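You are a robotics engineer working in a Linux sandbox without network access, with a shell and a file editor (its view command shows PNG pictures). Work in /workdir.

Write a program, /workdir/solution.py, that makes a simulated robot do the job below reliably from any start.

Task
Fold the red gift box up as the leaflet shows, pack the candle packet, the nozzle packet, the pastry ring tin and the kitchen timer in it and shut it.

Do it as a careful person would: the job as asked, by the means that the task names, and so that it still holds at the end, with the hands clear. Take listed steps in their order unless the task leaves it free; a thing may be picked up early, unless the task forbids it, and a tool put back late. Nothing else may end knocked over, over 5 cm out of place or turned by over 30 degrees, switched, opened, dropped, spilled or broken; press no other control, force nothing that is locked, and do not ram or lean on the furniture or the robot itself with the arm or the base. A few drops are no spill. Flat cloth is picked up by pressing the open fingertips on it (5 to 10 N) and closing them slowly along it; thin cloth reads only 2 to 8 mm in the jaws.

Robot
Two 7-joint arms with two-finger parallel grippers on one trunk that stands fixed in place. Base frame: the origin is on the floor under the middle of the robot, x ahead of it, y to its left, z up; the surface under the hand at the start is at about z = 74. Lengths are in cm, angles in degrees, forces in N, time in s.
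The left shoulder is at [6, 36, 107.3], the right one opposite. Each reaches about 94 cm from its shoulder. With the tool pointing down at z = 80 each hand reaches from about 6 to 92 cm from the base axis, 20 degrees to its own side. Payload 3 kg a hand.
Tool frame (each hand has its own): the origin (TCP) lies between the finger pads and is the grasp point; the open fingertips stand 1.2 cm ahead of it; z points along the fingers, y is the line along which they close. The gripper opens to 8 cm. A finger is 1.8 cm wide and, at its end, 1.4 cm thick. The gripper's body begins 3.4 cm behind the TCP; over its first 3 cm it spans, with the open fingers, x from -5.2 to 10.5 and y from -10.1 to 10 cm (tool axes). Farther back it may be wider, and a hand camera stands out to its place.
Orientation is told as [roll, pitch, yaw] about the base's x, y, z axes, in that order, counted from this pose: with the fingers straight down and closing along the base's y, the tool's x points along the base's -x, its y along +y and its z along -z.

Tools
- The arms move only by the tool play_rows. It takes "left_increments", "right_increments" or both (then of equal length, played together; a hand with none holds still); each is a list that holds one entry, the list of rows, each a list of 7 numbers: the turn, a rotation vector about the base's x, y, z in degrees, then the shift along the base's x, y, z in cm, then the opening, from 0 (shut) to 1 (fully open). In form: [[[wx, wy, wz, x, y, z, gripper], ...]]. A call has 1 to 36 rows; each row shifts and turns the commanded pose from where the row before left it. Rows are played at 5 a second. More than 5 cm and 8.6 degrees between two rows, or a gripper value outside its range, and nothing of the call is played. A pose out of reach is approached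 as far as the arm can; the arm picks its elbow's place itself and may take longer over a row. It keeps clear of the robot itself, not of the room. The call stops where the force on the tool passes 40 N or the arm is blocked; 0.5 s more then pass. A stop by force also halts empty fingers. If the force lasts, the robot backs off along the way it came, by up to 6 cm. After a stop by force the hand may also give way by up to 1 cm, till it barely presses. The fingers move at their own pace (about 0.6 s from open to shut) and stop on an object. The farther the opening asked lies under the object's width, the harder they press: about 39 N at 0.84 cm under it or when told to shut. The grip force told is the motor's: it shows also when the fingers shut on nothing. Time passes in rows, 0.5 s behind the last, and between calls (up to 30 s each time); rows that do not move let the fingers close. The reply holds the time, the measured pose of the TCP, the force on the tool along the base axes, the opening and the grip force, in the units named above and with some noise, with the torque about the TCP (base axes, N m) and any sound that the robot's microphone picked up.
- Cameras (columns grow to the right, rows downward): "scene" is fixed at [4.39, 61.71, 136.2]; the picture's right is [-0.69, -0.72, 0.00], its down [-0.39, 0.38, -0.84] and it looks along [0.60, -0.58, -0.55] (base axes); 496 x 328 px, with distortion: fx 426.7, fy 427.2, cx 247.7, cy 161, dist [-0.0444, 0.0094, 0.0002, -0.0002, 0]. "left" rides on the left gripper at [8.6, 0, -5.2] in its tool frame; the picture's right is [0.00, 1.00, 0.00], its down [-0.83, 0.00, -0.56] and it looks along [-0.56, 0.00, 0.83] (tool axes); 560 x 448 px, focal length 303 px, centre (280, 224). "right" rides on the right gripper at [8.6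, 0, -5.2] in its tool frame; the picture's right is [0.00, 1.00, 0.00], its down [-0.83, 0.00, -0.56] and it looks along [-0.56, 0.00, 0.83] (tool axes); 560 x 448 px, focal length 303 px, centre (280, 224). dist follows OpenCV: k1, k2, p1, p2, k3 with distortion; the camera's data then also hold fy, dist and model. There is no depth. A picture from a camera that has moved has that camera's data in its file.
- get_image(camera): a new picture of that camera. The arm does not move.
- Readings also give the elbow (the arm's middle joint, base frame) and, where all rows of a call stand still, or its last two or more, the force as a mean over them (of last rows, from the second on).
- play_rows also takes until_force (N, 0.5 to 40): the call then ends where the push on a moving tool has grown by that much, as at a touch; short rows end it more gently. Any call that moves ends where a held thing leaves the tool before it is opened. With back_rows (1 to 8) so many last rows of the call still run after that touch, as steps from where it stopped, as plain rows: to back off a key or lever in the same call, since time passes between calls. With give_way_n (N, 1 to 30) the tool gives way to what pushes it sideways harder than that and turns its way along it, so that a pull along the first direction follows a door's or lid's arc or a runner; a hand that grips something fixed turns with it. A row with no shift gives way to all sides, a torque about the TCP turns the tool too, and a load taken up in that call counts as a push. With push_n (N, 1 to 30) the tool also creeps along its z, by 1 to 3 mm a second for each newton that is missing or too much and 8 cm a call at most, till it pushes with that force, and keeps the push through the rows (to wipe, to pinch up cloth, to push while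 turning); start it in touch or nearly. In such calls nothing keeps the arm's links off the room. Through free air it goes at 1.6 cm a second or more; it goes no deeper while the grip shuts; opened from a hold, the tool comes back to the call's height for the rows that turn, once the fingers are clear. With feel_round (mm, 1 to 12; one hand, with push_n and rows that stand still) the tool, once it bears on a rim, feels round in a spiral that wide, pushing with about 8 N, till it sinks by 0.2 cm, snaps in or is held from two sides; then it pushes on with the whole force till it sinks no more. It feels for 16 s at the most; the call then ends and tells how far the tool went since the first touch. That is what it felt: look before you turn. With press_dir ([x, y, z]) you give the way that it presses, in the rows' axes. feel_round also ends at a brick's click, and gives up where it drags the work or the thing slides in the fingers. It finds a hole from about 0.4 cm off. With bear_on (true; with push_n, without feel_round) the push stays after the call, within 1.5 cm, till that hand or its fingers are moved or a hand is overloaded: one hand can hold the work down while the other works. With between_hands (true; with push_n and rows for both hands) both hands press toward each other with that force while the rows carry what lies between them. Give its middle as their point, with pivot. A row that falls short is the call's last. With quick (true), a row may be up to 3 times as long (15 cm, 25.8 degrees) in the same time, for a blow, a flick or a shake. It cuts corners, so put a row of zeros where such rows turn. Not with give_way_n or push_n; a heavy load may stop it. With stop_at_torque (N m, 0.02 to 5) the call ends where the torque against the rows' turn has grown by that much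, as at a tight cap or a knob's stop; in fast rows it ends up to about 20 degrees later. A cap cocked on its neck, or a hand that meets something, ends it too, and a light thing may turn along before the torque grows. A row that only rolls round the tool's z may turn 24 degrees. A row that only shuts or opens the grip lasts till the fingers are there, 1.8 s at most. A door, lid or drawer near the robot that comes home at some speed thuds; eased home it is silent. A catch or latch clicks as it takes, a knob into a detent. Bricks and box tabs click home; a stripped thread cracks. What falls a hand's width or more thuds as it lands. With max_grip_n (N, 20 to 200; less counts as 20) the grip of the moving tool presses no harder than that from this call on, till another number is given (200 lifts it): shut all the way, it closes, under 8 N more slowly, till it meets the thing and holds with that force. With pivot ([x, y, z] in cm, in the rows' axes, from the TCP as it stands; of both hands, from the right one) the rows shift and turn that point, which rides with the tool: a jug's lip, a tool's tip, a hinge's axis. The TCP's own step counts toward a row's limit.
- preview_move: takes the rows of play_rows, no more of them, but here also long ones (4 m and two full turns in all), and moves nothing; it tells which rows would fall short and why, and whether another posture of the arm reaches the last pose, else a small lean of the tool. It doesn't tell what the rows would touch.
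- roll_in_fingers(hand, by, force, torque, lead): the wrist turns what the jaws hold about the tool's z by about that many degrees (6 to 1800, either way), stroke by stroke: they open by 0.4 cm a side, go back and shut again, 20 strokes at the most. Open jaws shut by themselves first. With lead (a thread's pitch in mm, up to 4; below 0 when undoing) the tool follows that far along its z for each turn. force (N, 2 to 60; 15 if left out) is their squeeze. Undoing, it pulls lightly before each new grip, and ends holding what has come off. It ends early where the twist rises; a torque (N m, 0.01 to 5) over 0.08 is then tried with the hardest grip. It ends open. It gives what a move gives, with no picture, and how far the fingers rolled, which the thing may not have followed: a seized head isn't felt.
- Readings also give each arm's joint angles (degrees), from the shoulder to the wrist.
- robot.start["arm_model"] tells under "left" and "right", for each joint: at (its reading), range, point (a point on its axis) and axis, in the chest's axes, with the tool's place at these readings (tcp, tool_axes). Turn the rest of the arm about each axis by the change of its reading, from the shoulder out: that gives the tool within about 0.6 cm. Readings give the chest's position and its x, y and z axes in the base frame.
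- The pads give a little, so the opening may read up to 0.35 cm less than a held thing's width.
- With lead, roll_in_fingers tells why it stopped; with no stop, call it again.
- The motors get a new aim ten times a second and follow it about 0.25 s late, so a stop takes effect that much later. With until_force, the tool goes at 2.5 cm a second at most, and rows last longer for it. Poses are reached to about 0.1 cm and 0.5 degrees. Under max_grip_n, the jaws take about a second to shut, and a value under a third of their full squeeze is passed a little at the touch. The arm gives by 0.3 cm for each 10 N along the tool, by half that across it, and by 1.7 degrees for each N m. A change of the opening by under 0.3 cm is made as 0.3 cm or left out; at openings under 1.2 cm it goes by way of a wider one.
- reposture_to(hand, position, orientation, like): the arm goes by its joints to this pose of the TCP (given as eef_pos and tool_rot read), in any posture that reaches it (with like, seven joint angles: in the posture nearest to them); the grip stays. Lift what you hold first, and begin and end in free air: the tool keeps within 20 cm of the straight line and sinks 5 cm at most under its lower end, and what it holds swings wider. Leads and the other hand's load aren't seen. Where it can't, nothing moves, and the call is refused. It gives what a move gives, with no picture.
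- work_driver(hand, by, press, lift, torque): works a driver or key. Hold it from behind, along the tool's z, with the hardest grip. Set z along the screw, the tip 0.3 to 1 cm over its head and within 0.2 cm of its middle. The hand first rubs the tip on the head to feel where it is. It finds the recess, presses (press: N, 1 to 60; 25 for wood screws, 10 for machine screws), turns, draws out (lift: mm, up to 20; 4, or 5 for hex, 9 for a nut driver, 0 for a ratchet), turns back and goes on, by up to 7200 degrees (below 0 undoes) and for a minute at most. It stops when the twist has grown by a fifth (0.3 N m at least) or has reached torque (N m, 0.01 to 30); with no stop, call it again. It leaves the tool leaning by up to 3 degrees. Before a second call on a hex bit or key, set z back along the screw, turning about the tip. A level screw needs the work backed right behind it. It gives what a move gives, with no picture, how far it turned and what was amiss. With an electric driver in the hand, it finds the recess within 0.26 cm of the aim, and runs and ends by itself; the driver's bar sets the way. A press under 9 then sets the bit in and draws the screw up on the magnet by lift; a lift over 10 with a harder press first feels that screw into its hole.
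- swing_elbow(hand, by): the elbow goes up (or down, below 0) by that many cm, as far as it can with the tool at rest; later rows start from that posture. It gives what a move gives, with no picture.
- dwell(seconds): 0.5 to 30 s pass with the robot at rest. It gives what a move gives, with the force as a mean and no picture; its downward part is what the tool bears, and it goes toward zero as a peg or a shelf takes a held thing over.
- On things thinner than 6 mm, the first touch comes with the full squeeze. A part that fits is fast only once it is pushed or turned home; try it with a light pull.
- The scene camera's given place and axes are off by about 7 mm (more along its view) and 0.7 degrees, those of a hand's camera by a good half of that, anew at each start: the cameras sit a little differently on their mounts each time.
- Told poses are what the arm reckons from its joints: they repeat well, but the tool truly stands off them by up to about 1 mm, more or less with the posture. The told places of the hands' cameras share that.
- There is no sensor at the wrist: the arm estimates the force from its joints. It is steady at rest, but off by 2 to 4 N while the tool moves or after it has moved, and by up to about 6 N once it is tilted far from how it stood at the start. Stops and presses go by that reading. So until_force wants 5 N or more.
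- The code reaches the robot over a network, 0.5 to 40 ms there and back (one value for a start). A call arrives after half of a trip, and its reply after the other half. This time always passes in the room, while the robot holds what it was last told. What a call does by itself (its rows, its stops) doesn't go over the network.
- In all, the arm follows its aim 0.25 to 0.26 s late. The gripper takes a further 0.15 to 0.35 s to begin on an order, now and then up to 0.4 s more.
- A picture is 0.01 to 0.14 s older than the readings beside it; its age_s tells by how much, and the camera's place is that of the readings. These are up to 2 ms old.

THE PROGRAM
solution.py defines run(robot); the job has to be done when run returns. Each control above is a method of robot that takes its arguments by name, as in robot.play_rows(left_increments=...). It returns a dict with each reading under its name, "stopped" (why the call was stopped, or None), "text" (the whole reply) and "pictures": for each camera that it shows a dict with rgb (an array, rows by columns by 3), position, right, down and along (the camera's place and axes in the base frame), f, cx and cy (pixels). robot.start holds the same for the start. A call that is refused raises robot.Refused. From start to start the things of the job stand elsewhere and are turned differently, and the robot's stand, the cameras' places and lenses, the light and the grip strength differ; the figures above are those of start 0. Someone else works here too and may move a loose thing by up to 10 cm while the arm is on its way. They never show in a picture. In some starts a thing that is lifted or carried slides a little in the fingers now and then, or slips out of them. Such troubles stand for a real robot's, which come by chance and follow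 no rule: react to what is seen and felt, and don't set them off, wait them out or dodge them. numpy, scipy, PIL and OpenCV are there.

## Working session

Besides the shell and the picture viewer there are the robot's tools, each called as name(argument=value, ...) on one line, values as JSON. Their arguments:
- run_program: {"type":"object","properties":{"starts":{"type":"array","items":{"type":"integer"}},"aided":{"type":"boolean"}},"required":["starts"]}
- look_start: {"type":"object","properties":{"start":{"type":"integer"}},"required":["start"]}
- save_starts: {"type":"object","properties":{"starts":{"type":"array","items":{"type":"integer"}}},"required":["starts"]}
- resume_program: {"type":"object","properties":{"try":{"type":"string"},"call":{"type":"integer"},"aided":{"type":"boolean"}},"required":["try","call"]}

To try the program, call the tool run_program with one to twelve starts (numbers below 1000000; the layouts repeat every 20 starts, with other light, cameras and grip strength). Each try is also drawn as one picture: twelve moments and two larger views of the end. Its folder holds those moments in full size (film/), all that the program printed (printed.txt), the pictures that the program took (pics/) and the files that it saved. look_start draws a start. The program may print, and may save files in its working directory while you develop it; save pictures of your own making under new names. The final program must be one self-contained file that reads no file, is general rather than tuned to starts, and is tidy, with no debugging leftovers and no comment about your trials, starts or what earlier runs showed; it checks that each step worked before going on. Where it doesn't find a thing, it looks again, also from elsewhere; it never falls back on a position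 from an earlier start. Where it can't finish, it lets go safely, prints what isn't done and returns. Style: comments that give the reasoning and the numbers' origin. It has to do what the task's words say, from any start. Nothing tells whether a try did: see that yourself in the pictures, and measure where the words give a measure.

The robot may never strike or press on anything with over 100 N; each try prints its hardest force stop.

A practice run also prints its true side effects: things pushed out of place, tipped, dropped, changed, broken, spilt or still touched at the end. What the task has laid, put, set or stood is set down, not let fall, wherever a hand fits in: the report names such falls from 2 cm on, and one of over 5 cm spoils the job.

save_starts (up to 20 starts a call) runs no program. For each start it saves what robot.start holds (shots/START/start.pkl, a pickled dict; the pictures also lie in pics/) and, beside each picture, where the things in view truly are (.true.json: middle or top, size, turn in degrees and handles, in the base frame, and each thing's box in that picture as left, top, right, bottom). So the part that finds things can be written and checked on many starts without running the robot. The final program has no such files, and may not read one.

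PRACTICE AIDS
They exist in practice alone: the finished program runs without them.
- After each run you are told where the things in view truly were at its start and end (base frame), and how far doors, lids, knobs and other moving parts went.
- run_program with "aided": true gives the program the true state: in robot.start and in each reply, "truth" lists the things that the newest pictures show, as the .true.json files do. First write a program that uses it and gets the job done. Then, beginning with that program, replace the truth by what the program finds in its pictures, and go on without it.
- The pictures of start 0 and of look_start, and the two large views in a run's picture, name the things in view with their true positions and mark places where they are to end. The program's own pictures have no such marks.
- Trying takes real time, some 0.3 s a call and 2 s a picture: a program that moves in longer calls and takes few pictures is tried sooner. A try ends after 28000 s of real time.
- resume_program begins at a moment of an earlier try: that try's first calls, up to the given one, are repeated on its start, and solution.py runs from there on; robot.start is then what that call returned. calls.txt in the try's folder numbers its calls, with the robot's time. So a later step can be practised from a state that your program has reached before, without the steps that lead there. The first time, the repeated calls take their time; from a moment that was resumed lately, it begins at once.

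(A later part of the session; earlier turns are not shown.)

```bash
cd /workdir && cat ex/s4.py ex/s5.py ex/s7.py ex/s8.py ex/s6.py
```

```text
def unit(v): return v/np.linalg.norm(v)
def lidframe(g,t):
    """hinge point, direction and inner normal of the lid (box frame)"""
    c,s=cs(g+t); return A(0,-8.15-4.93*cs(g)[0],.15+4.93*cs(g)[1]),A(0,-c,s),A(0,s,c)
U=A(1,0,0)
def tooled(b,p,z,x,w,T=None):
    x=unit(x-(x@z)*z); Q=np.c_[x,np.cross(z,x),z]
    if T is not None: p,Q=T[0]@p+T[1],T[0]@Q
    return (b.W(p),b.B@Q,w/8)
def on_wing(b,s,g,t,al,w,a=6.8,dep=2.9,tau=35,back=0,cam=1,T=None):
    H,e,n=lidframe(g,t); d=s*cs(al)[0]*U+cs(al)[1]*n; z=-(cs(tau)[0]*d+cs(tau)[1]*e)
    return tooled(b,H+s*7.18*U+a*e+dep*d-back*z,z,cam*e,w,T)
def on_flap(b,g,t,al,w,u=-2,dep=2.8,tau=35,back=0,cam=1):
    H,e,n=lidframe(g,t); d=cs(al)[0]*e+cs(al)[1]*n; z=-(cs(tau)[0]*d-cs(tau)[1]*U)
    return tooled(b,H+15.28*e+u*U+dep*d-back*z,z,cam*U,w)
def repost(b,h,pose,like):
    b.last=b.r.reposture_to(hand=h,position=[float(x) for x in pose[0]],orientation=[float(x) for x in Rot.from_matrix(pose[1]@R0).as_euler('xyz',degrees=True)],like=like); b.n+=1; b.sync(h)
def rolled(phi,down=0):
    R=rx(phi); c=A(0,-8.15,.15); return R,c-R@c-A(0,0,down)
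def on_front(b,w,T=None,z=3.7,tau=-20,back=0,u=0):
    d=A(cs(tau)[1],0,-cs(tau)[0]); return tooled(b,A(u,7.81,z)-back*d,d,-U,w,T)
def up(pose,z): return (A(*pose[0][:2],74+z),*pose[1:])
def back_up(b,c,yaw):
    def pr(t): b.st(); b.angles(t)
    b.frame(); h='right'
    b.go(left=(A(45,20,100),R0,1),right=up(b.cmd[h],22))
    repost(b,h,b.pose((-14,-10,32),rz(0),1),[0,30,15,110,-10,55,10]); print(b.last['text']); b.look('right'); b.go(right=up(on_front(b,4,back=6),20))
    b.go(right=[on_front(b,4,back=6),on_front(b,4)],step=3); b.sync(h)
    b.play({h:[on_front(b,0)]*3},max_grip_n=200); pr('pinched')
    b.go(right=[on_front(b,0,rolled(p,.15)) for p in np.linspace(0,50,11)]); pr('50')
    b.go(right=[on_front(b,0,rolled(p,.15)) for p in np.linspace(50,91,12)]); dwell(b,4); pr('91')
    b.go(right=[on_front(b,0,rolled(p,.1)) for p in np.linspace(91,0,20)]); pr('back')
    b.c=A(*c,74); b.B=rz(yaw); b.go(right=on_front(b,0,z=3.75),step=1.5,turn=4); pr('carried')
    b.play({h:[on_front(b,4)]*4}); b.go(right=on_front(b,4,back=7)); pr('let go')
def twist(b,P,over,name):
    b.go(right=P(0,4,0),step=2); b.sync('right'); b.st(); b.angles('at '+name)
    b.play({'right':[P(0,0,0)]*4}); b.st(); b.angles('pinched')
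    b.go(right=[P(al,0,al/over) for al in np.linspace(0,over,22)]); dwell(b,4); b.st(); b.angles(name+' over')
    b.go(right=[P(al,0,k) for al,k in zip(np.linspace(over,50,10),np.linspace(1,0,10))]); b.play({'right':[P(50,4,0)]*4}); b.go(right=P(50,4,0,back=6),step=2); b.st(); b.angles(name+' rest')
def wings(b,over=102,which='nfp'):
    for name,P in (('near',lambda al,w,k,**kw:on_wing(b,-1,g,t,al,w,cam=-1,tau=65,a=11.8,dep=2.7,**kw)),
                   ('far',lambda al,w,k,**kw:on_wing(b,1,g,t,al,w,cam=1,tau=62,a=11.9,dep=2.7,**kw)),
                   ('plap',lambda al,w,k,**kw:on_flap(b,g,t,al,w,u=0,tau=0,cam=-1,**kw))):
        if name[0] not in which: continue
        g,t=b.T['back wall']['now'],b.T['lid']['now']
        q=P(0,4,0,back=6); b.go(right=[up(b.cmd['right'],26),up(q,24),q]); twist(b,P,over,name)
def front_grip(b,w,z=3.7): return tooled(b,A(0,7.81,z),A(0,0,-1),-U,w)
def hold_front(b):
    b.go(right=b.pose((0,-22,30),rz(0),.5)); b.go(left=[up(front_grip(b,4),22),front_grip(b,4,9),front_grip(b,4)],step=3); b.sync('left'); b.play({'left':[front_grip(b,0)]*3})
def shift(b,c,yaw):
    b.c=A(*c,74); b.B=rz(yaw); b.go(left=front_grip(b,0,3.75),step=1.5,turn=4)
def gt(S):
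    """back wall and lid crease angles when their sum is S"""
    g=np.interp(S,[33,60,90,120,135,150,180],[33,48,64,79,85,88,89]); return g,S-g
def wing_push(b,s,S,u,a=11.5,n=2.5,lam=32,w=0,fwd=0,spin=0):
    H,e,nn=lidframe(*gt(S)); z=-(cs(lam)[1]*s*U+A(0,0,cs(lam)[0])); x=s*U*cs(lam)[0]-A(0,0,cs(lam)[1])
    z,x=rx(spin)@z,rx(spin)@x
    return tooled(b,H+a*e+n*nn+s*u*U+A(0,fwd,0)+.9*x-1.2*z,z,x,w)
GOODS=(('kitchen timer',5.5,(-3.6,1.2),3.5),('nozzle packet',4.4,(3.3,1.7),4.1),('candle packet',4.2,(-3.1,-3.35),None),('pastry ring tin',5.3,(3.7,-2.8),None))
def pack(b,first=0):
    h='left'; b.go(left=[up(b.cmd[h],20),(A(42,18,100),R0,1)]); b.look(h); b.frame()
    for name,w,(u,v),push in GOODS[first:]:
        t=b.T[name]; yaw=(t['yaw']+90)%180-90 if 'packet' in name else 0; g=min(1,(w+2)/8)
        P=lambda z,g:(A(*t['centre'][:2],74+z+1.2),rz(yaw)@R0,g)
        b.go(left=[P(12,g),P(4,g)]); b.sync(h); b.go(left=P(1.25,g),step=1.5); b.play({h:[P(1.25,0)]*3},max_grip_n=20); dwell(b,.5); b.st(name); f0=b.F(h)
        Q=lambda z,g,v=v:b.pose((u,v,z),np.eye(3),g)
        b.go(left=[P(7.5,0),Q(7.5,0),Q(4,0)]); dwell(b,.5); b.st('carried'); b.sync(h)
        b.go(left=Q(1.0,0),step=.4,until_force=5); b.st('down'); b.sync(h); p,R,_=b.cmd[h]; g=(b.last['left_grip_width']+.6)/8
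        b.play({h:[(p,R,g)]*4}); b.go(left=(p+A(0,0,6),R,g),step=2)
        if push:
            v0=v-w/2-2; b.go(left=[Q(7,0,v0),Q(7,0,v0)]); b.go(left=[Q(1.2,0,v0),Q(1.2,0,push-w/2-1.4),Q(1.2,0,push-w/2-1.8),Q(7,0,push-w/2-1.8)],step=1)
        b.go(left=up(b.cmd[h],14)); print(name,b.L(b.T[name]['centre']),b.T[name]['yaw'],b.T[name]['tilt']); b.angles()
def behind(b,S,a=13,tau=52,dv=0,dz=0):
    H,e,n=lidframe(*gt(S)) if S>33 else lidframe(S,0)
    z=A(0,cs(tau)[1],-cs(tau)[0]); x=A(0,cs(tau)[0],cs(tau)[1])
    return tooled(b,H+a*e-.15*n-.9*np.interp(S,[100,130],[1,0])*x-1.2*z+A(0,dv,dz),z,x,0)
def raise_lid(b,top=118):
    def pr(t): b.st(); b.angles(t)
    b.frame()
    b.go(left=[front_grip(b,3,16),front_grip(b,3,9),front_grip(b,3,4)],step=3); b.sync('left'); b.play({'left':[front_grip(b,0,4)]*3})
    b.go(right=[up(behind(b,14,dv=-7),24),behind(b,14,dv=-7),behind(b,14)]); pr('under')
    b.go(right=[behind(b,x) for x in np.linspace(14,80,12)]); pr('80')
    b.go(right=[behind(b,x) for x in np.linspace(80,top,10)]); dwell(b,4); pr('top')
    b.go(right=[behind(b,x) for x in np.linspace(top,50,14)]); pr('rest')
    b.play({'left':[front_grip(b,3,4)]*4}); b.go(left=front_grip(b,3,12),right=[behind(b,50,dv=-5),up(behind(b,50,dv=-5),30)]); pr('let go')
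def lid_at(g,t,S):
    """the angles as the lid goes on from (g,t) to the sum S"""
    k=np.clip((125-S)/(125-g-t),0,1); a,c=gt(S); a0,c0=gt(g+t); return a+k*(g-a0),c+k*(t-c0)
def wing_pose(b,s,g,t,u,a=11.6,n=3.1,lam=32,dz=0,dv=0):
    H,e,nn=lidframe(g,t); z=-(cs(lam)[1]*s*U+A(0,0,cs(lam)[0])); x=s*U*cs(lam)[0]-A(0,0,cs(lam)[1])
    return tooled(b,H+a*e+n*nn+s*u*U+A(0,dv,dz)+.9*x-1.2*z,z,x,0)
def wings_in(b,u=7.0):
    def pr(t): b.st(); b.angles(t)
    b.frame(); g,t=b.T['back wall']['now'],b.T['lid']['now']
    def both(L,**kw): b.go(left=[wing_pose(b,-1,*a,**k) for a,k in L],right=[wing_pose(b,1,*a,**k) for a,k in L],**kw)
    l,r=wing_pose(b,-1,g,t,12),wing_pose(b,1,g,t,12)
    repost(b,'right',up(wing_pose(b,1,g,t,16),30),[-46,28,43,113,-8,76,-155]); b.look('right'); g,t=b.T['back wall']['now'],b.T['lid']['now']; pr('seen'); b.go(right=[wing_pose(b,1,g,t,15),wing_pose(b,1,g,t,12)]); b.go(left=[b.pose((-17,6,20),rz(0),0),wing_pose(b,-1,g,t,16),wing_pose(b,-1,g,t,12)]); b.sync('left'); b.sync('right'); pr('beside')
    both([((g,t,u),dict(n=3.3))],step=.4); pr('squeezed')
    for SS in (np.linspace(g+t,100,9),np.linspace(100,128,8),np.linspace(128,146,7),np.linspace(146,164,7)):
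        both([((*lid_at(g,t,S),u),dict(n=np.interp(S,[90,160],[3.3,2.8]),dz=-np.interp(S,[g+t,g+t+8,125,160],[0,.4,.4,0]))) for S in SS[1:]]); pr('S %d'%SS[-1])
    dwell(b,3); both([((*gt(164),10),dict(n=2.8)),((*gt(164),12),dict(n=2.8,dz=4))],step=.7); pr('released'); dwell(b,3); pr('later')
def root(b,g,dz=0,lam=30):
    c,s=cs(g); return b.pose((0,-8.15-6.9*c+.6*s,.15+6.9*s+.6*c+dz),lean('left',lam),1)
def crease(b,h,s,hinge,L,v,a0,over,back=86):
    R=lean(h,13); r0=L-.8
    P=lambda r,z,k=1:b.pose((s*(hinge+r),v,z),R,1,(0,4*s*SG[h]*k,1.2))
    def at(a):
        c,n=cs(a); return P(L*c+.15*n,.15+L*n-.9) if a<=85 else P(r0*c+.15*n,.15+r0*n-.15*c)
    z0=L*cs(a0)[1]-.75
    b.go(**{h:[P(L+.7,8),P(L+.7,z0)]},step=3); b.sync(h)
    b.play({h:b.via(h,[at(a0)],step=.5)+[at(a) for a in np.linspace(a0,90,8)]+[at(a) for a in np.linspace(90,over,14)[1:]]}); dwell(b,5); b.st(); b.angles('over %d'%over)
    b.play({h:[at(a) for a in np.linspace(over,80,9)[1:]]}); b.go(**{h:P(3,r0)},step=1); b.angles('rest')
    x=L*cs(back)[0]-.15; b.go(**{h:P(x-2,r0,-1)},step=2); b.go(**{h:[P(x,L-.6,-1),P(x,L-.6,-1),P(x-2,L-.6,-1),P(x-2,8,-1)]},step=.7); b.angles('set')
def stand_wings(b):
    def pr(t): b.st(); b.angles(t)
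    repost(b,'right',b.pose((4,-30,28),lean('right',10),1),[65,-40,-73,137,-43,65,-86]); b.play({'left':[front_grip(b,4)]*4}); b.go(left=front_grip(b,4,12)); b.frame()
    b.go(left=[up(root(b,55),14),root(b,55)]); b.sync('left')
    b.go(left=[root(b,g) for g in np.linspace(55,3,14)]); pr('low'); b.go(left=root(b,0,-.8),step=.3,until_force=8); b.sync('left')
    b.play({'left':[b.cmd['left']]*6},push_n=24,bear_on=True,press_dir=[0,0,-1]); pr('held')
    b.go(right=b.pose((0,-26,14),lean("right",10),1))
    crease(b,'right',1,7.18,4.02,-23.6,45,165); crease(b,'right',-1,7.18,4.02,-23.6,45,165)
    b.go(right=b.pose((0,-30,24),RR,1)); p,R,g=b.cmd['left']; b.go(left=(p+A(0,0,2),R,g),step=2.5); b.sync('left'); b.go(left=[root(b,55),up(root(b,55),16)],step=1); pr('released')
    b.go(left=[b.pose((0,2,16),RL,0),b.pose((0,2,2),RL,0),b.pose((0,2,12),RL,0)],step=2); pr('flat')
def finger(b,p,tau,w,k=1.,u=0):
    """right hand, jaws in the v-z plane, leaning back by tau; p is met by the front finger's end, k from its pad (0) to its back (1)"""
    y=A(0,*cs(tau)); z=A(0,cs(tau)[1],-cs(tau)[0])
    return tooled(b,p+u*U-(w/2+1.4*k)*y-1.2*z,z,-U,w)
def lifter(b,S,dv=0,tau=30):
    H,e,n=lidframe(*lid_model(S)); z=A(0,cs(tau)[1],-cs(tau)[0]); C=H+15.28*e-.15*n+A(0,dv,0)
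    if S<=60: return finger(b,C+np.interp(S,[34,55],[.7,1.5])*z,tau,0)
    return finger(b,C-1.5*e,tau,np.interp(S,[70,110],[0,8]))
def on_lid(b,S,a,tau,k=1.):
    H,e,n=lidframe(*lid_model(S)); return finger(b,H+a*e-.15*n,tau,8,k)
def flap_root(b,S,tau=0):
    H,e,n=lidframe(*lid_model(S)); return finger(b,H+15.28*e+.15*UP,tau,8,.5)
def close3(b,ql,qr):
    def pr(t): b.st(); b.angles(t)
    b.go(left=[b.pose((-12,6,26),rz(0),.4)]); repost(b,'left',side_grip(b,3,16),ql)
    b.go(left=[side_grip(b,3,14),side_grip(b,3,5),side_grip(b,3)],step=3); b.sync('left'); b.play({'left':[side_grip(b,0)]*3})
    repost(b,'right',up(lifter(b,14,dv=-5),24),qr)
    b.go(right=[lifter(b,14,dv=-5),lifter(b,14,dv=-1)]); pr('under')
    b.go(right=[lifter(b,x) for x in np.linspace(14,70,14)]); pr('70')
    b.go(right=[lifter(b,x) for x in np.linspace(70,124,14)]); pr('top')
    b.go(right=[on_lid(b,124,14.5,10),on_lid(b,124,15.2,0),flap_root(b,124)],step=.7,turn=5); pr('on flap')
    b.play({'left':[side_grip(b,3)]*4}); b.go(left=[side_grip(b,3,5),flap_tip(b,20,10)]); pr('let go')
    b.go(right=[flap_root(b,S) for S in np.linspace(124,143,14)]); pr('143')
    close3b(b)
def close3b(b):
    def pr(t): b.st(); b.angles(t)
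    b.go(right=[flap_root(b,143,t) for t in np.linspace(0,29,8)]); pr('tilted')
    b.go(right=[on_lid(b,143,15.28,29),on_lid(b,143,8.9,28)],step=.5); pr('slid')
    b.go(right=[on_lid(b,S,8.9,28) for S in np.linspace(143,152,5)]+[on_lid(b,S,7.5,28,0) for S in np.linspace(152,160,5)]+[backing(b,18)]); pr('backing')
def close4(b):
    def pr(t): b.st(); b.angles(t)
    b.go(left=[flap_tip(b,12,8)]); b.sync('left')
    b.go(left=[flap_tip(b,10.5,7.6),flap_tip(b,8.5,6.9),flap_tip(b,6.8,6.7)],step=.4); pr('flap in')
    b.go(right=backing(b,12),left=flap_tip(b,6.95,6.45),step=.15); pr('12')
    b.go(left=[flap_tip(b,9,6.8),flap_tip(b,12,12)],step=1); pr('left off')
    b.go(right=backing(b,-3),step=.2,until_force=25); pr('down'); print(b.last['text'][:200]); dwell(b,4); b.sync('right')
    p,R,g=b.cmd['right']; b.go(right=(p+b.B@A(0,-2,5),R,g),step=1); pr('free'); dwell(b,10); pr('later')
def lid_model(S): return (min(S,90.),max(0,S-90.)) if S<60 else (lambda g:(g,S-g))(np.interp(S,[60,75,100,114],[59,71,86,90]))
UP=A(0,0,1); VV=A(0,1,0)
def fork(b,S,ui=3.0,a=12.8,dv=0,tau=52,psi=0):
    """open right hand: the front corner of the inner fingertip's pad edge lies on the lid at (ui,a)"""
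    H,e,n=lidframe(*lid_model(S))
    z0=A(0,cs(tau)[1],-cs(tau)[0]); x=A(0,cs(tau)[0],cs(tau)[1]); y=cs(psi)[0]*U+cs(psi)[1]*z0; z=cs(psi)[0]*z0-cs(psi)[1]*U
    return tooled(b,H+a*e-.15*n+ui*U-.9*x+A(0,dv,0)+4*y-1.2*z,z,x,8)
S0=124
def straddle(b,S,uo,phi=52,d=1.3,psi=35,lift=0):
    H,e,n=lidframe(*lid_model(S)); T=rx((S0-S)*.6+8); x=T@VV; z0=T@-UP; y=cs(psi)[0]*U+cs(psi)[1]*z0; z=cs(psi)[0]*z0-cs(psi)[1]*U
    f=cs(phi)[0]*e+cs(phi)[1]*n; o=cs(phi)[1]*e-cs(phi)[0]*n
    p=H+15.28*e+(d-.9)*f+.15*o+(uo-8*cs(psi)[0])*U+lift*UP
    return tooled(b,p+4*y-1.2*z,z,x,8)
def near_tip(b,S,u,a=11.5,n=2.9,lam=35,tau=20,dz=0):
    H,e,nn=lidframe(*lid_model(S)); z0=A(0,-cs(tau)[1],-cs(tau)[0]); x=A(0,cs(tau)[0],-cs(tau)[1])
    y=cs(lam)[0]*U-cs(lam)[1]*z0; z=cs(lam)[0]*z0+cs(lam)[1]*U
    return tooled(b,H+a*e+n*nn-u*U-.9*x-1.4*y-1.2*z+A(0,0,dz),z,x,0)
def side_grip(b,w,back=0,tau=35):
    z=A(0,-cs(tau)[1],-cs(tau)[0]); return tooled(b,A(-7.65,3.5,3.2)-(1.2+back)*z,z,VV,w)
def backing(b,beta,tau=28,dv=0,dz=0):
    y=A(0,*cs(tau)); z=A(0,cs(tau)[1],-cs(tau)[0]); zf=5.23+(8*y[1]-.2)*np.tan(np.radians(beta))
    return tooled(b,A(0,-8.35+dv,zf-8*y[2]+dz)+4*y-1.2*z,z,-U,8)
def flap_tip(b,v,z,tau=35):
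    zz=A(0,-cs(tau)[1],-cs(tau)[0]); x=A(0,cs(tau)[0],-cs(tau)[1]); return tooled(b,A(0,v,z)+.9*x-1.2*zz,zz,x,0)
def close1(b):
    def pr(t): b.st(); b.angles(t)
    b.frame(); phi=b.T['lid flap']['now']
    b.go(left=[side_grip(b,3,14),side_grip(b,3,5),side_grip(b,3)],step=3); b.sync('left'); b.play({'left':[side_grip(b,0)]*3})
    b.go(right=[up(fork(b,14,dv=-7),24),fork(b,14,dv=-7),fork(b,14)])
    b.go(right=[fork(b,x) for x in np.linspace(14,S0,26)]); pr('top')
    b.go(right=[fork(b,S0,4.2,13.5,tau=25,psi=15),fork(b,S0,3.9,15.3,tau=0,psi=29),straddle(b,S0,10.8,phi)],step=.7,turn=5); dwell(b,3); pr('on flap')
    b.play({'left':[side_grip(b,3)]*4}); b.go(left=side_grip(b,3,4)); pr('let go')
    p,R,g=b.cmd['left']; b.go(left=[(p-4*b.B@U,R,g),near_tip(b,S0,14,n=5,dz=-2),near_tip(b,S0,10.8,a=12.2)]); b.sync('left'); pr('beside')
    b.go(left=near_tip(b,S0,8.6,a=12.2),right=straddle(b,S0,8.6,phi),step=.3); pr('half')
    b.go(left=near_tip(b,S0,7.1,a=12.2),right=straddle(b,S0,7.1,phi),step=.3); pr('squeezed')
    for SS in (np.linspace(S0,138,8),np.linspace(138,148,8)):
        b.go(left=[near_tip(b,S,7.1,a=12.2) for S in SS],right=[straddle(b,S,7.1,phi) for S in SS]); pr('S %d'%SS[-1])
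    b.go(left=near_tip(b,148,9.5,a=12.2),right=straddle(b,148,9.5,phi),step=.4); pr('wings free')
    b.go(left=near_tip(b,148,14,dz=3),right=straddle(b,148,9.5,phi,lift=5),step=.7); pr('lifted'); dwell(b,4); pr('later')
def close2(b):
    def pr(t): b.st(); b.angles(t)
    b.frame(); be=180-b.T['back wall']['now']-b.T['lid']['now']
    b.go(left=[flap_tip(b,14,14),flap_tip(b,12,7)],right=[backing(b,be,dv=-2,dz=6),backing(b,be,dv=-1.5,dz=1)]); b.sync('right')
    b.go(right=[backing(b,be,dv=-1),backing(b,19,dv=-.3),backing(b,18)],step=.4); pr('18')
    b.go(left=[flap_tip(b,10.5,7.6),flap_tip(b,8.5,6.9),flap_tip(b,6.8,6.7)],step=.4); pr('flap in')
    b.go(right=backing(b,12),left=flap_tip(b,6.95,6.45),step=.15); pr('12')
    b.go(left=[flap_tip(b,9,6.8),flap_tip(b,12,12)],step=1); pr('left off')
    b.go(right=backing(b,-3),step=.2,until_force=25); pr('down'); print(b.last['text'][:200]); dwell(b,4); b.sync('right')
    p,R,g=b.cmd['right']; b.go(right=(p+b.B@A(0,-2,5),R,g),step=1); pr('free'); dwell(b,10); pr('later')
def near_tip(b,S,u,a=11.5,n=2.9,lam=30,tau=-25,dz=0):
    H,e,nn=lidframe(*lid_model(S)); z0=A(0,-cs(tau)[1],-cs(tau)[0]); y=A(0,cs(tau)[0],-cs(tau)[1])
    x=-cs(lam)[0]*U+cs(lam)[1]*z0; z=cs(lam)[0]*z0+cs(lam)[1]*U
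    return tooled(b,H+a*e+n*nn-u*U+.9*x-1.4*y-1.2*z+A(0,0,dz),z,x,0)
def straddle(b,S,uo,phi=52,d=.8,a=11.6,n=2.9,lift=0):
    H,e,nn=lidframe(*lid_model(S)); f=cs(phi)[0]*e+cs(phi)[1]*nn; o=cs(phi)[1]*e-cs(phi)[0]*nn
    z0=rx((S0-S)*.6+5)@-UP; Pi=H+15.28*e+d*f+.15*o; sh=0*U
    for _ in range(3):
        D=H+a*e+n*nn-sh-Pi; D[0]=0; D[0]=np.sqrt(64-D@D); y=D/8; z=unit(z0-(z0@y)*y); x=np.cross(y,z); x*=np.sign(x[1]); sh=.9*x
    p=Pi+(uo-D[0]+abs(sh[0]))*U+lift*UP
    return tooled(b,p+4*y-1.2*z,z,x,8)
def straddle(b,S,uo,phi=52,lift=0):
    H,e,n=lidframe(*lid_model(S)); T=rx((S0-S)*.5); psi=29; x=T@VV; z0=T@-UP; y=cs(psi)[0]*U+cs(psi)[1]*z0; z=cs(psi)[0]*z0-cs(psi)[1]*U
    p=H+15.28*e-.15*z0+(uo-8*cs(psi)[0])*U+lift*UP
    return tooled(b,p+4*y-1.2*z,z,x,8)
```

```bash
cd /workdir && cat fake.py ex/r6.py ex/v1.py ex/v4.py mk.sh tools.py mont.py
```

```text
"""kinematic stand-in for the robot: reach, joint limits and arm clearance of a program, without physics"""
import numpy as np, sys, tools
from scipy.spatial.transform import Rotation as Rot
R0=np.diag([-1.,1,-1])
exec(open('/workdir/ex/arms.py').read())
def rod(a,t):
    K=np.array([[0,-a[2],a[1]],[a[2],0,-a[0]],[-a[1],a[0],0]]); return np.eye(3)+np.sin(t)*K+(1-np.cos(t))*K@K
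class Arm:
    def __init__(s,m):
        s.at=np.array(m['at']); s.q=s.at.copy(); s.P=np.array(m['point'])+[0,0,107.3]; s.a=np.array(m['axis']); s.a/=np.linalg.norm(s.a,axis=1)[:,None]
        s.t=np.array(m['tcp'])+[0,0,107.3]; s.R=Rot.from_matrix(np.array(m['tool_axes']).T).as_matrix(); s.rg=np.array(m['range'])
    def fk(s,q):
        R=np.eye(3); t=np.zeros(3); P=[];Ax=[]
        for i in range(7):
            P.append(R@s.P[i]+t); Ax.append(R@s.a[i]); Q=rod(s.a[i],np.radians(q[i]-s.at[i])); t=t+R@(s.P[i]-Q@s.P[i]); R=R@Q
        p=R@s.t+t; P=np.array(P); Ax=np.array(Ax)
        return p,R@s.R,np.vstack([np.cross(Ax,p-P).T/30,Ax.T]),P,Ax
    def ik(s,p,R,it=12):
        for k in range(it):
            a,Q,J,_,_=s.fk(s.q); e=np.r_[(p-a)/30,Rot.from_matrix(R@Q.T).as_rotvec()]
            if np.linalg.norm(e)<3e-4: break
            e*=min(1,.08/np.linalg.norm(e)); free=np.ones(7)
            for _ in range(3):
                Jf=J*free; d=np.degrees(Jf.T@np.linalg.solve(Jf@Jf.T+1e-4*np.eye(6),e)); bad=(s.q+d<s.rg[:,0])|(s.q+d>s.rg[:,1])
                if not (bad&(free>0)).any(): break
                free[bad]=0
            s.q=np.clip(s.q+d,*s.rg.T)
        return np.linalg.norm(e[:3])*30+np.linalg.norm(e[3:])*20
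    def elbow(s): return s.fk(s.q)[3][3]
    def swing(s,by,out):
        p,R,*_=s.fk(s.q); z=s.elbow()[2]+by
        for k in range(400):
            _,_,J,P,Ax=s.fk(s.q); n=np.linalg.svd(J)[2][-1]; v=np.cross(Ax[:3],P[3]-P[:3]).T@n[:3]
            if v[1]*out*by>0: n=-n
            s.q=s.q+n*1.0; s.ik(p,R)
            if (s.elbow()[2]-z)*np.sign(by)>0: break
class Fake:
    class Refused(Exception): pass
    def __init__(s,i,quiet=True):
        s.st=tools.start(i); s.arm={h:Arm(s.st['arm_model'][h]) for h in ('left','right')}; s.g={h:1. for h in s.arm}; s.t=0; s.n=0; s.worst=(99,); s.log=[]
        s.truth=list(tools.truth(i).values()); s.cmd={h:a.fk(a.q)[:2] for h,a in s.arm.items()}
        s.start=dict(s.st,**s.reply()); s.start['pictures']=s.st['pictures']
    def reply(s,stop=None):
        o={'clock':round(s.t,1),'stopped':stop,'text':'','truth':s.truth if s.n==0 else None,'pictures':{'left':None,'right':None,'scene':None}}
        for h,a in s.arm.items():
            p,R,_,P,_=a.fk(a.q); o.update({h+'_eef_pos':list(p),h+'_tool_rot':list(Rot.from_matrix(R@R0).as_euler('xyz',degrees=True)),h+'_ft_force':[0,0,0],h+'_torque':[0,0,0],h+'_grip_width':8*s.g[h],h+'_gripper_force':0,h+'_joint angles':np.round(a.q,1).tolist(),h+'_elbow':np.round(P[3],1).tolist()})
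        return o
    def play_rows(s,left_increments=None,right_increments=None,until_force=None,**kw):
        s.n+=1; rows={h:v[0] for h,v in (('left',left_increments),('right',right_increments)) if v}; stop=None; worst=(99,); err={h:0 for h in rows}; lim={h:99 for h in s.arm}
        for i in range(len(list(rows.values())[0])):
            for h,v in rows.items():
                r=np.array(v[i]); p,R=s.cmd[h]
                assert np.linalg.norm(r[3:6])<=5.001 and np.linalg.norm(r[:3])<=8.601 and 0<=r[6]<=1,(s.n,r)
                p,R=p+r[3:6],Rot.from_rotvec(r[:3],degrees=True).as_matrix()@R; s.g[h]=r[6]
                if until_force and (p+R[:,2]*1.2)[2]<74.2: stop='force'
                s.cmd[h]=(p,R); err[h]=max(err[h],s.arm[h].ik(p,R))
            s.t+=.2; worst=min(worst,clearance(s.reply())); lim={h:min(lim[h],float(np.min(np.minimum(a.q-a.rg[:,0],a.rg[:,1]-a.q)))) for h,a in s.arm.items()}
            if stop: break
        s.t+=.5; s.log.append((s.n,worst,err,lim))
        return s.reply(stop)
    def swing_elbow(s,hand,by):
        s.n+=1; s.arm[hand].swing(by,1 if hand=='left' else -1); return s.reply()
    def reposture_to(s,hand,position,orientation,like):
        s.n+=1; a=s.arm[hand]; q0=a.q.copy(); a.q=np.array(like,float); p=np.array(position); R=Rot.from_euler('xyz',orientation,degrees=True).as_matrix()@R0
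        e=a.ik(p,R,200); q1=a.q.copy(); worst=(99,)
        for k in np.linspace(0,1,12): a.q=q0+(q1-q0)*k; worst=min(worst,clearance(s.reply()))
        s.cmd[hand]=(p,R); s.t+=3; s.log.append((s.n,worst,{hand:e},{h:float(np.min(np.minimum(a.q-a.rg[:,0],a.rg[:,1]-a.q))) for h,a in s.arm.items()})); return s.reply()
    def put(s,hand,q): a=s.arm[hand]; a.q=np.array(q,float); s.cmd[hand]=a.fk(a.q)[:2]; s.start.update(s.reply())
    def dwell(s,seconds): s.n+=1; s.t+=seconds; return s.reply()
    def get_image(s,camera): s.n+=1; return s.reply()
    def report(s,lim=3,jl=2):
        for n,w,e,m in s.log:
            if w[0]<lim or max(e.values())>.3 or min(m.values())<jl: print('  call',n,'clear',w,'short',{h[0]:round(v,1) for h,v in e.items()},'limit',{h[0]:round(v) for h,v in m.items()})
        print('calls',s.n,'time',round(s.t))
if __name__=='__main__':
    G={}; exec(open(sys.argv[1]).read(),G)
    for i in map(int,sys.argv[2:]):
        f=Fake(i); print('== start',i); G['run'](f); f.report()
import pickle
KEEP=.6
def run(robot):
    job=Job(robot); job.box=dict(job.box,x=0,y=0); out=[]; tr=[]
    def look():
        for h in HANDS:
            o=robot.get_image(camera=h); tr[:]=[o['truth']]; out.append((h,o['pictures'][h],measured(job.reply,h)[:2]))
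    R=leaning(U,12,-U)
    job.together(step=4,**{h:[Pose(vec(36,y,50)-R@vec(8.6,0,-5.2),R,8)] for h,y in (('left',12),('right',-28))}); look()
    T={t['name']:t for t in (tr[0]['things'] if isinstance(tr[0],dict) else tr[0])}
    b=T['red gift box']; job.box=flat_box(*b['centre'][:2],wrap(b['yaw']-180))
    job.together(step=4,**{h:[tool((0,v,26),leaning(SIGN[h]*V,10,SIGN[h]*V),8)] for h,v in (('left',14),('right',-26))}); look()
    job.view('left')
    pickle.dump((out,T,{k:v for k,v in robot.start.items() if k not in('pictures','truth')}),open('survey.pkl','wb'))
import pickle,glob,sys,numpy as np,cv2,tools
def load(i): return pickle.load(open(glob.glob(f'/workdir/runs/05[5-8]_start{i}/**/survey.pkl',recursive=True)[0],'rb'))
if __name__=='__main__':
    rows=[]
    for i in map(int,sys.argv[1:]):
        out,T,st=load(i); rows.append(np.hstack([cv2.resize(p['rgb'][:,:,::-1],None,fx=.62,fy=.62,interpolation=cv2.INTER_AREA) for h,p,_ in out]))
    cv2.imwrite('/workdir/v/a.png',np.vstack(rows)); print({k:(v if k!='rgb' else v.shape) for k,v in out[0][1].items()})
import sys,time,pickle; sys.path.insert(0,'/workdir/ex')
from v1 import load
import tools
exec(''.join(open('/workdir/src/%s.py'%f).read() for f in ('a_head','b_box','c_arm','e_vision','e_world')))
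np.set_printoptions(precision=2,suppress=True,linewidth=200)
def fingers(p,R,w=8): return np.array([[*(p+R@vec(0,s*(w/2+y),z)),r] for s in(1,-1) for y,z,r in((.6,.4,1.4),(.9,-1,1.6),(1.3,-2.4,2.2))])
ims=[]; rooms={}
for i in (0,1,2,3,4,5,6,7,8,9,11,13,17,18):
    out,T,st=load(i); views={h:[View(p,np.zeros(6),fingers(*m)) for g,p,m in out if g==h] for h in HANDS}
    ov=[views['left'][0],views['right'][0]]; b,m,q=calibrate(views,find_blank(ov)); T=dict(tools.truth(i),**T); t=T['red gift box']
    s=''; G=[]
    for n in GOODS:
        f=find_good(ov[0],n)
        if f: G.append(f.p)
        s+=' | none' if f is None else ' | %s %.0f m%.2f'%(f.p[:2]-T[n]['centre'][:2] if n in T else '?',wrap(f.yaw-T[n]['yaw'],180) if 'packet' in n and n in T else 0,f.miss)
    r=Room(ov,b,G); print(i,vec(*[b[k] for k in POSE])-vec(*t['centre'][:2],wrap(t['yaw']-180)),'q%.2f'%q,'edge',r.edge,'lee %.1f'%r.leeway(b),r.bears(b),s); rooms[i]=(r.__dict__,b,G)
    cells=np.dstack([*np.meshgrid(r.X,r.Y,indexing='ij'),np.full((r.X.size,r.Y.size),TABLE)])
    im=np.fmax(*[v.sample(v.rgb,v.project(cells)) for v in ov]); im=np.nan_to_num(im)*1.2; im[r.distances[...,0]<=0]=im[r.distances[...,0]<=0]*.5+[0,120,0]; im[int(r.edge-15)]=(255,255,0)
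    ims.append(cv2.resize(np.clip(im,0,255).astype(np.uint8)[::-1,::-1,::-1],None,fx=2,fy=2,interpolation=cv2.INTER_NEAREST))
ims+=[ims[0]*0]*2; cv2.imwrite('/workdir/v/a.png',np.vstack([np.hstack(ims[k:k+4]) for k in range(0,16,4)])); pickle.dump(rooms,open('/workdir/ex/rooms.pkl','wb'))
cat ex/lib.py ex/arms.py "$@" > solution.py
import json,pickle,numpy as np,cv2
def start(i): return pickle.load(open(f'/workdir/shots/{i}/start.pkl','rb'))
def truth(i):
    T={}
    for c in ['scene','right','left']:
        for t in json.load(open(f'/workdir/shots/{i}/pics/000_{c}.true.json'))['things']: T[t['name']]=t
    return T
def proj(p,P):
    d=np.asarray(P,float)-p['position']
    z=d@np.asarray(p['along']); x=d@np.asarray(p['right'])/z; y=d@np.asarray(p['down'])/z
    if 'dist' in p and p['dist'] is not None:
        k1,k2,p1,p2,k3=p['dist']; r=x*x+y*y; g=1+k1*r+k2*r*r+k3*r**3
        x,y=x*g+2*p1*x*y+p2*(r+2*x*x),y*g+p1*(r+2*y*y)+2*p2*x*y
    return np.stack([p['cx']+p['f']*x,p['cy']+p.get('fy',p['f'])*y],-1)
def loadpic(path):
    p=json.load(open(path.replace('.png','.json')))
    p={k:(np.array(v) if isinstance(v,list) else v) for k,v in p.items()}
    p['rgb']=cv2.imread(path)[:,:,::-1].copy(); return p
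import sys,cv2,numpy as np,glob,os
# usage: mont.py out cols scale files...
out,cols,sc=sys.argv[1],int(sys.argv[2]),float(sys.argv[3]); fs=sys.argv[4:]
ims=[]
for f in fs:
    im=cv2.imread(f); 
    if im.shape[:2]!=(448,560):
        k=min(448/im.shape[0],560/im.shape[1]); im=cv2.resize(im,None,fx=k,fy=k); c=np.zeros((448,560,3),np.uint8); c[:im.shape[0],:im.shape[1]]=im[:448,:560]; im=c
    im=cv2.resize(im,None,fx=sc,fy=sc,interpolation=cv2.INTER_AREA if sc<1 else cv2.INTER_CUBIC)
    cv2.putText(im,os.path.basename(f)[:-4],(4,16),0,.55,(0,255,255),2); ims.append(im)
while len(ims)%cols: ims.append(np.zeros_like(ims[0]))
cv2.imwrite(out,np.vstack([np.hstack(ims[i:i+cols]) for i in range(0,len(ims),cols)]))
```

```bash
cd /workdir && ls v pics | head -60; ls runs | tail -20; cat runs/054_start9/printed.txt | tail -30; ls runs/054_start9
```

```text
pics:

v:
a.png
all_left0.png
all_left1.png
all_right0.png
all_right1.png
all_scene0.png
all_scene1.png
b.png
m.png
sc.png
049_start9
050_start9
051_start9
052_start9
053_start9
054_start9
055_start0
055_start1
055_start2
055_start3
055_start4
055_start5
055_start6
055_start7
055_start8
055_start9
057_start11
058_start13
058_start17
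058_start18
 t 479.4 l [ 0.08 20.76  9.52] F [ 1.3 -1.4  0.2] w 0.0 r [-0.05 -0.03 12.17] F [ 1.6 -0.7  1.4] w 7.99
tilted #2 | box [0.  0.  0.1] -174.0 0 LF=56.8 L=52.6 RLWw=96.8 LLWw=86.4 WT=82.8 BW=90.5 IW=96.3 RS=90.2 RBE=90 LS=88.7
 t 482.9 l [ 0.08 20.77  9.52] F [1.3 0.4 0.5] w 0.0 r [-0.07 -5.83  7.94] F [ 1.1 -0.1  1.3] w 7.95
slid #3 | box [0.  0.  0.1] -174.0 0 LF=56.8 L=53.1 RLWw=96.8 LLWw=86.5 WT=82.8 BW=90.5 RS=90.2 RBE=90 LS=88.7 LBE=90
 t 485.6 l [ 0.08 20.76  9.51] F [1.3 0.4 0.4] w 0.0 r [-0.11 -4.78  5.54] F [ 0.4 -0.1  3.6] w 7.99
backing #4 | box [-0.1  0.2  0.1] -174.0 0 LF=56.8 L=71.4 RLWw=96.8 LLWw=87.1 WT=82.8 BW=90.5 RS=90.2 RBE=90 LS=88.7 LBE=90
 t 490.2 l [-0.01  7.6   6.18] F [ 0.7  1.6 -0.9] w 0.0 r [-0.12 -4.77  5.51] F [ 1.2 -2.2  1.6] w 7.99
flap in #6 | box [0.  0.  0.1] -175.0 0 LF=103 L=72.2 WT=82.8 FW=89.5 BW=90.5 IW=96.3 RBE=90 LBE=90 LFE=89.7 RFE=89.6
 t 491.9 l [0.02 7.77 6.02] F [ 3.6 -0.9 -0.4] w 0.0 r [-0.06 -4.84  4.8 ] F [ 1.9 -4.8  3.3] w 7.99
12 #7 | box [0.  0.  0.1] -175.0 0 LF=96.6 L=78.9 WT=82.8 FW=89.5 BW=89.3 IW=96.3 RBE=90 LBE=89.5 LFE=89.7 RFE=89.6
 t 494.4 l [-0.01 12.82 11.52] F [ 2.8 -2.   0.1] w 0.0 r [-0.07 -4.74  4.76] F [ 0.6 -1.3  1.2] w 7.95
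left off #8 | box [-0.1  0.2  0.1] -175.0 0 LF=92.7 L=81.5 RLWw=96.8 LLWw=87.3 WT=82.8 BW=87.1 RS=90.2 RBE=90 LS=88.8 LBE=89.4
 t 497.0 l [ 0.   12.76 11.52] F [ 1.  -1.6  1. ] w 0.0 r [-0.11 -4.72  3.04] F [ 1.7 -0.   3.4] w 7.99
down #9 | box [-0.1  0.2  0.1] -175.0 0 L=94.9 RLWw=96 LLWw=87.9 WT=82.8 FW=89.5 BW=87.6 RS=90.2 RBE=89.5 LS=89.7 LBE=89.7
clock: 497.0
left_eef_pos: [50.83, -6.6, 86.5]
left_tool_rot: [0.1, -34.9, -85.0]
left_ft_force: [1.1, -1.5, 1.0]
left_torque: [0.18, 0.11, -0.13]
left_grip_width: 0.0
left_gripper_force: 16.9
left_jo
 t 503.2 l [ 0.   12.76 11.52] F [ 2.9 -0.9  1.1] w 0.0 r [-0.14 -6.8   7.88] F [0.5 0.1 1.6] w 7.95
free #11 | box [-0.1  0.2  0.2] -175.0 0 LF=84.9 L=94.9 RLWw=96 LLWw=87.9 WT=82.8 FW=89.5 BW=87.6 IW=96.3 RBE=89.5 LBE=89.7
 t 513.7 l [ 0.   12.76 11.52] F [ 2.5 -0.7  0.8] w 0.0 r [-0.14 -6.76  7.87] F [0.8 0.2 1.4] w 7.95
later #12 | box [-0.1  0.2  0.2] -175.0 0 LF=84.9 L=94.9 RLWw=96 LLWw=87.9 WT=82.8 FW=89.5 BW=87.6 IW=96.3 RBE=89.5 LBE=89.7
calls.txt
film
film.png
printed.txt
solution.py
```

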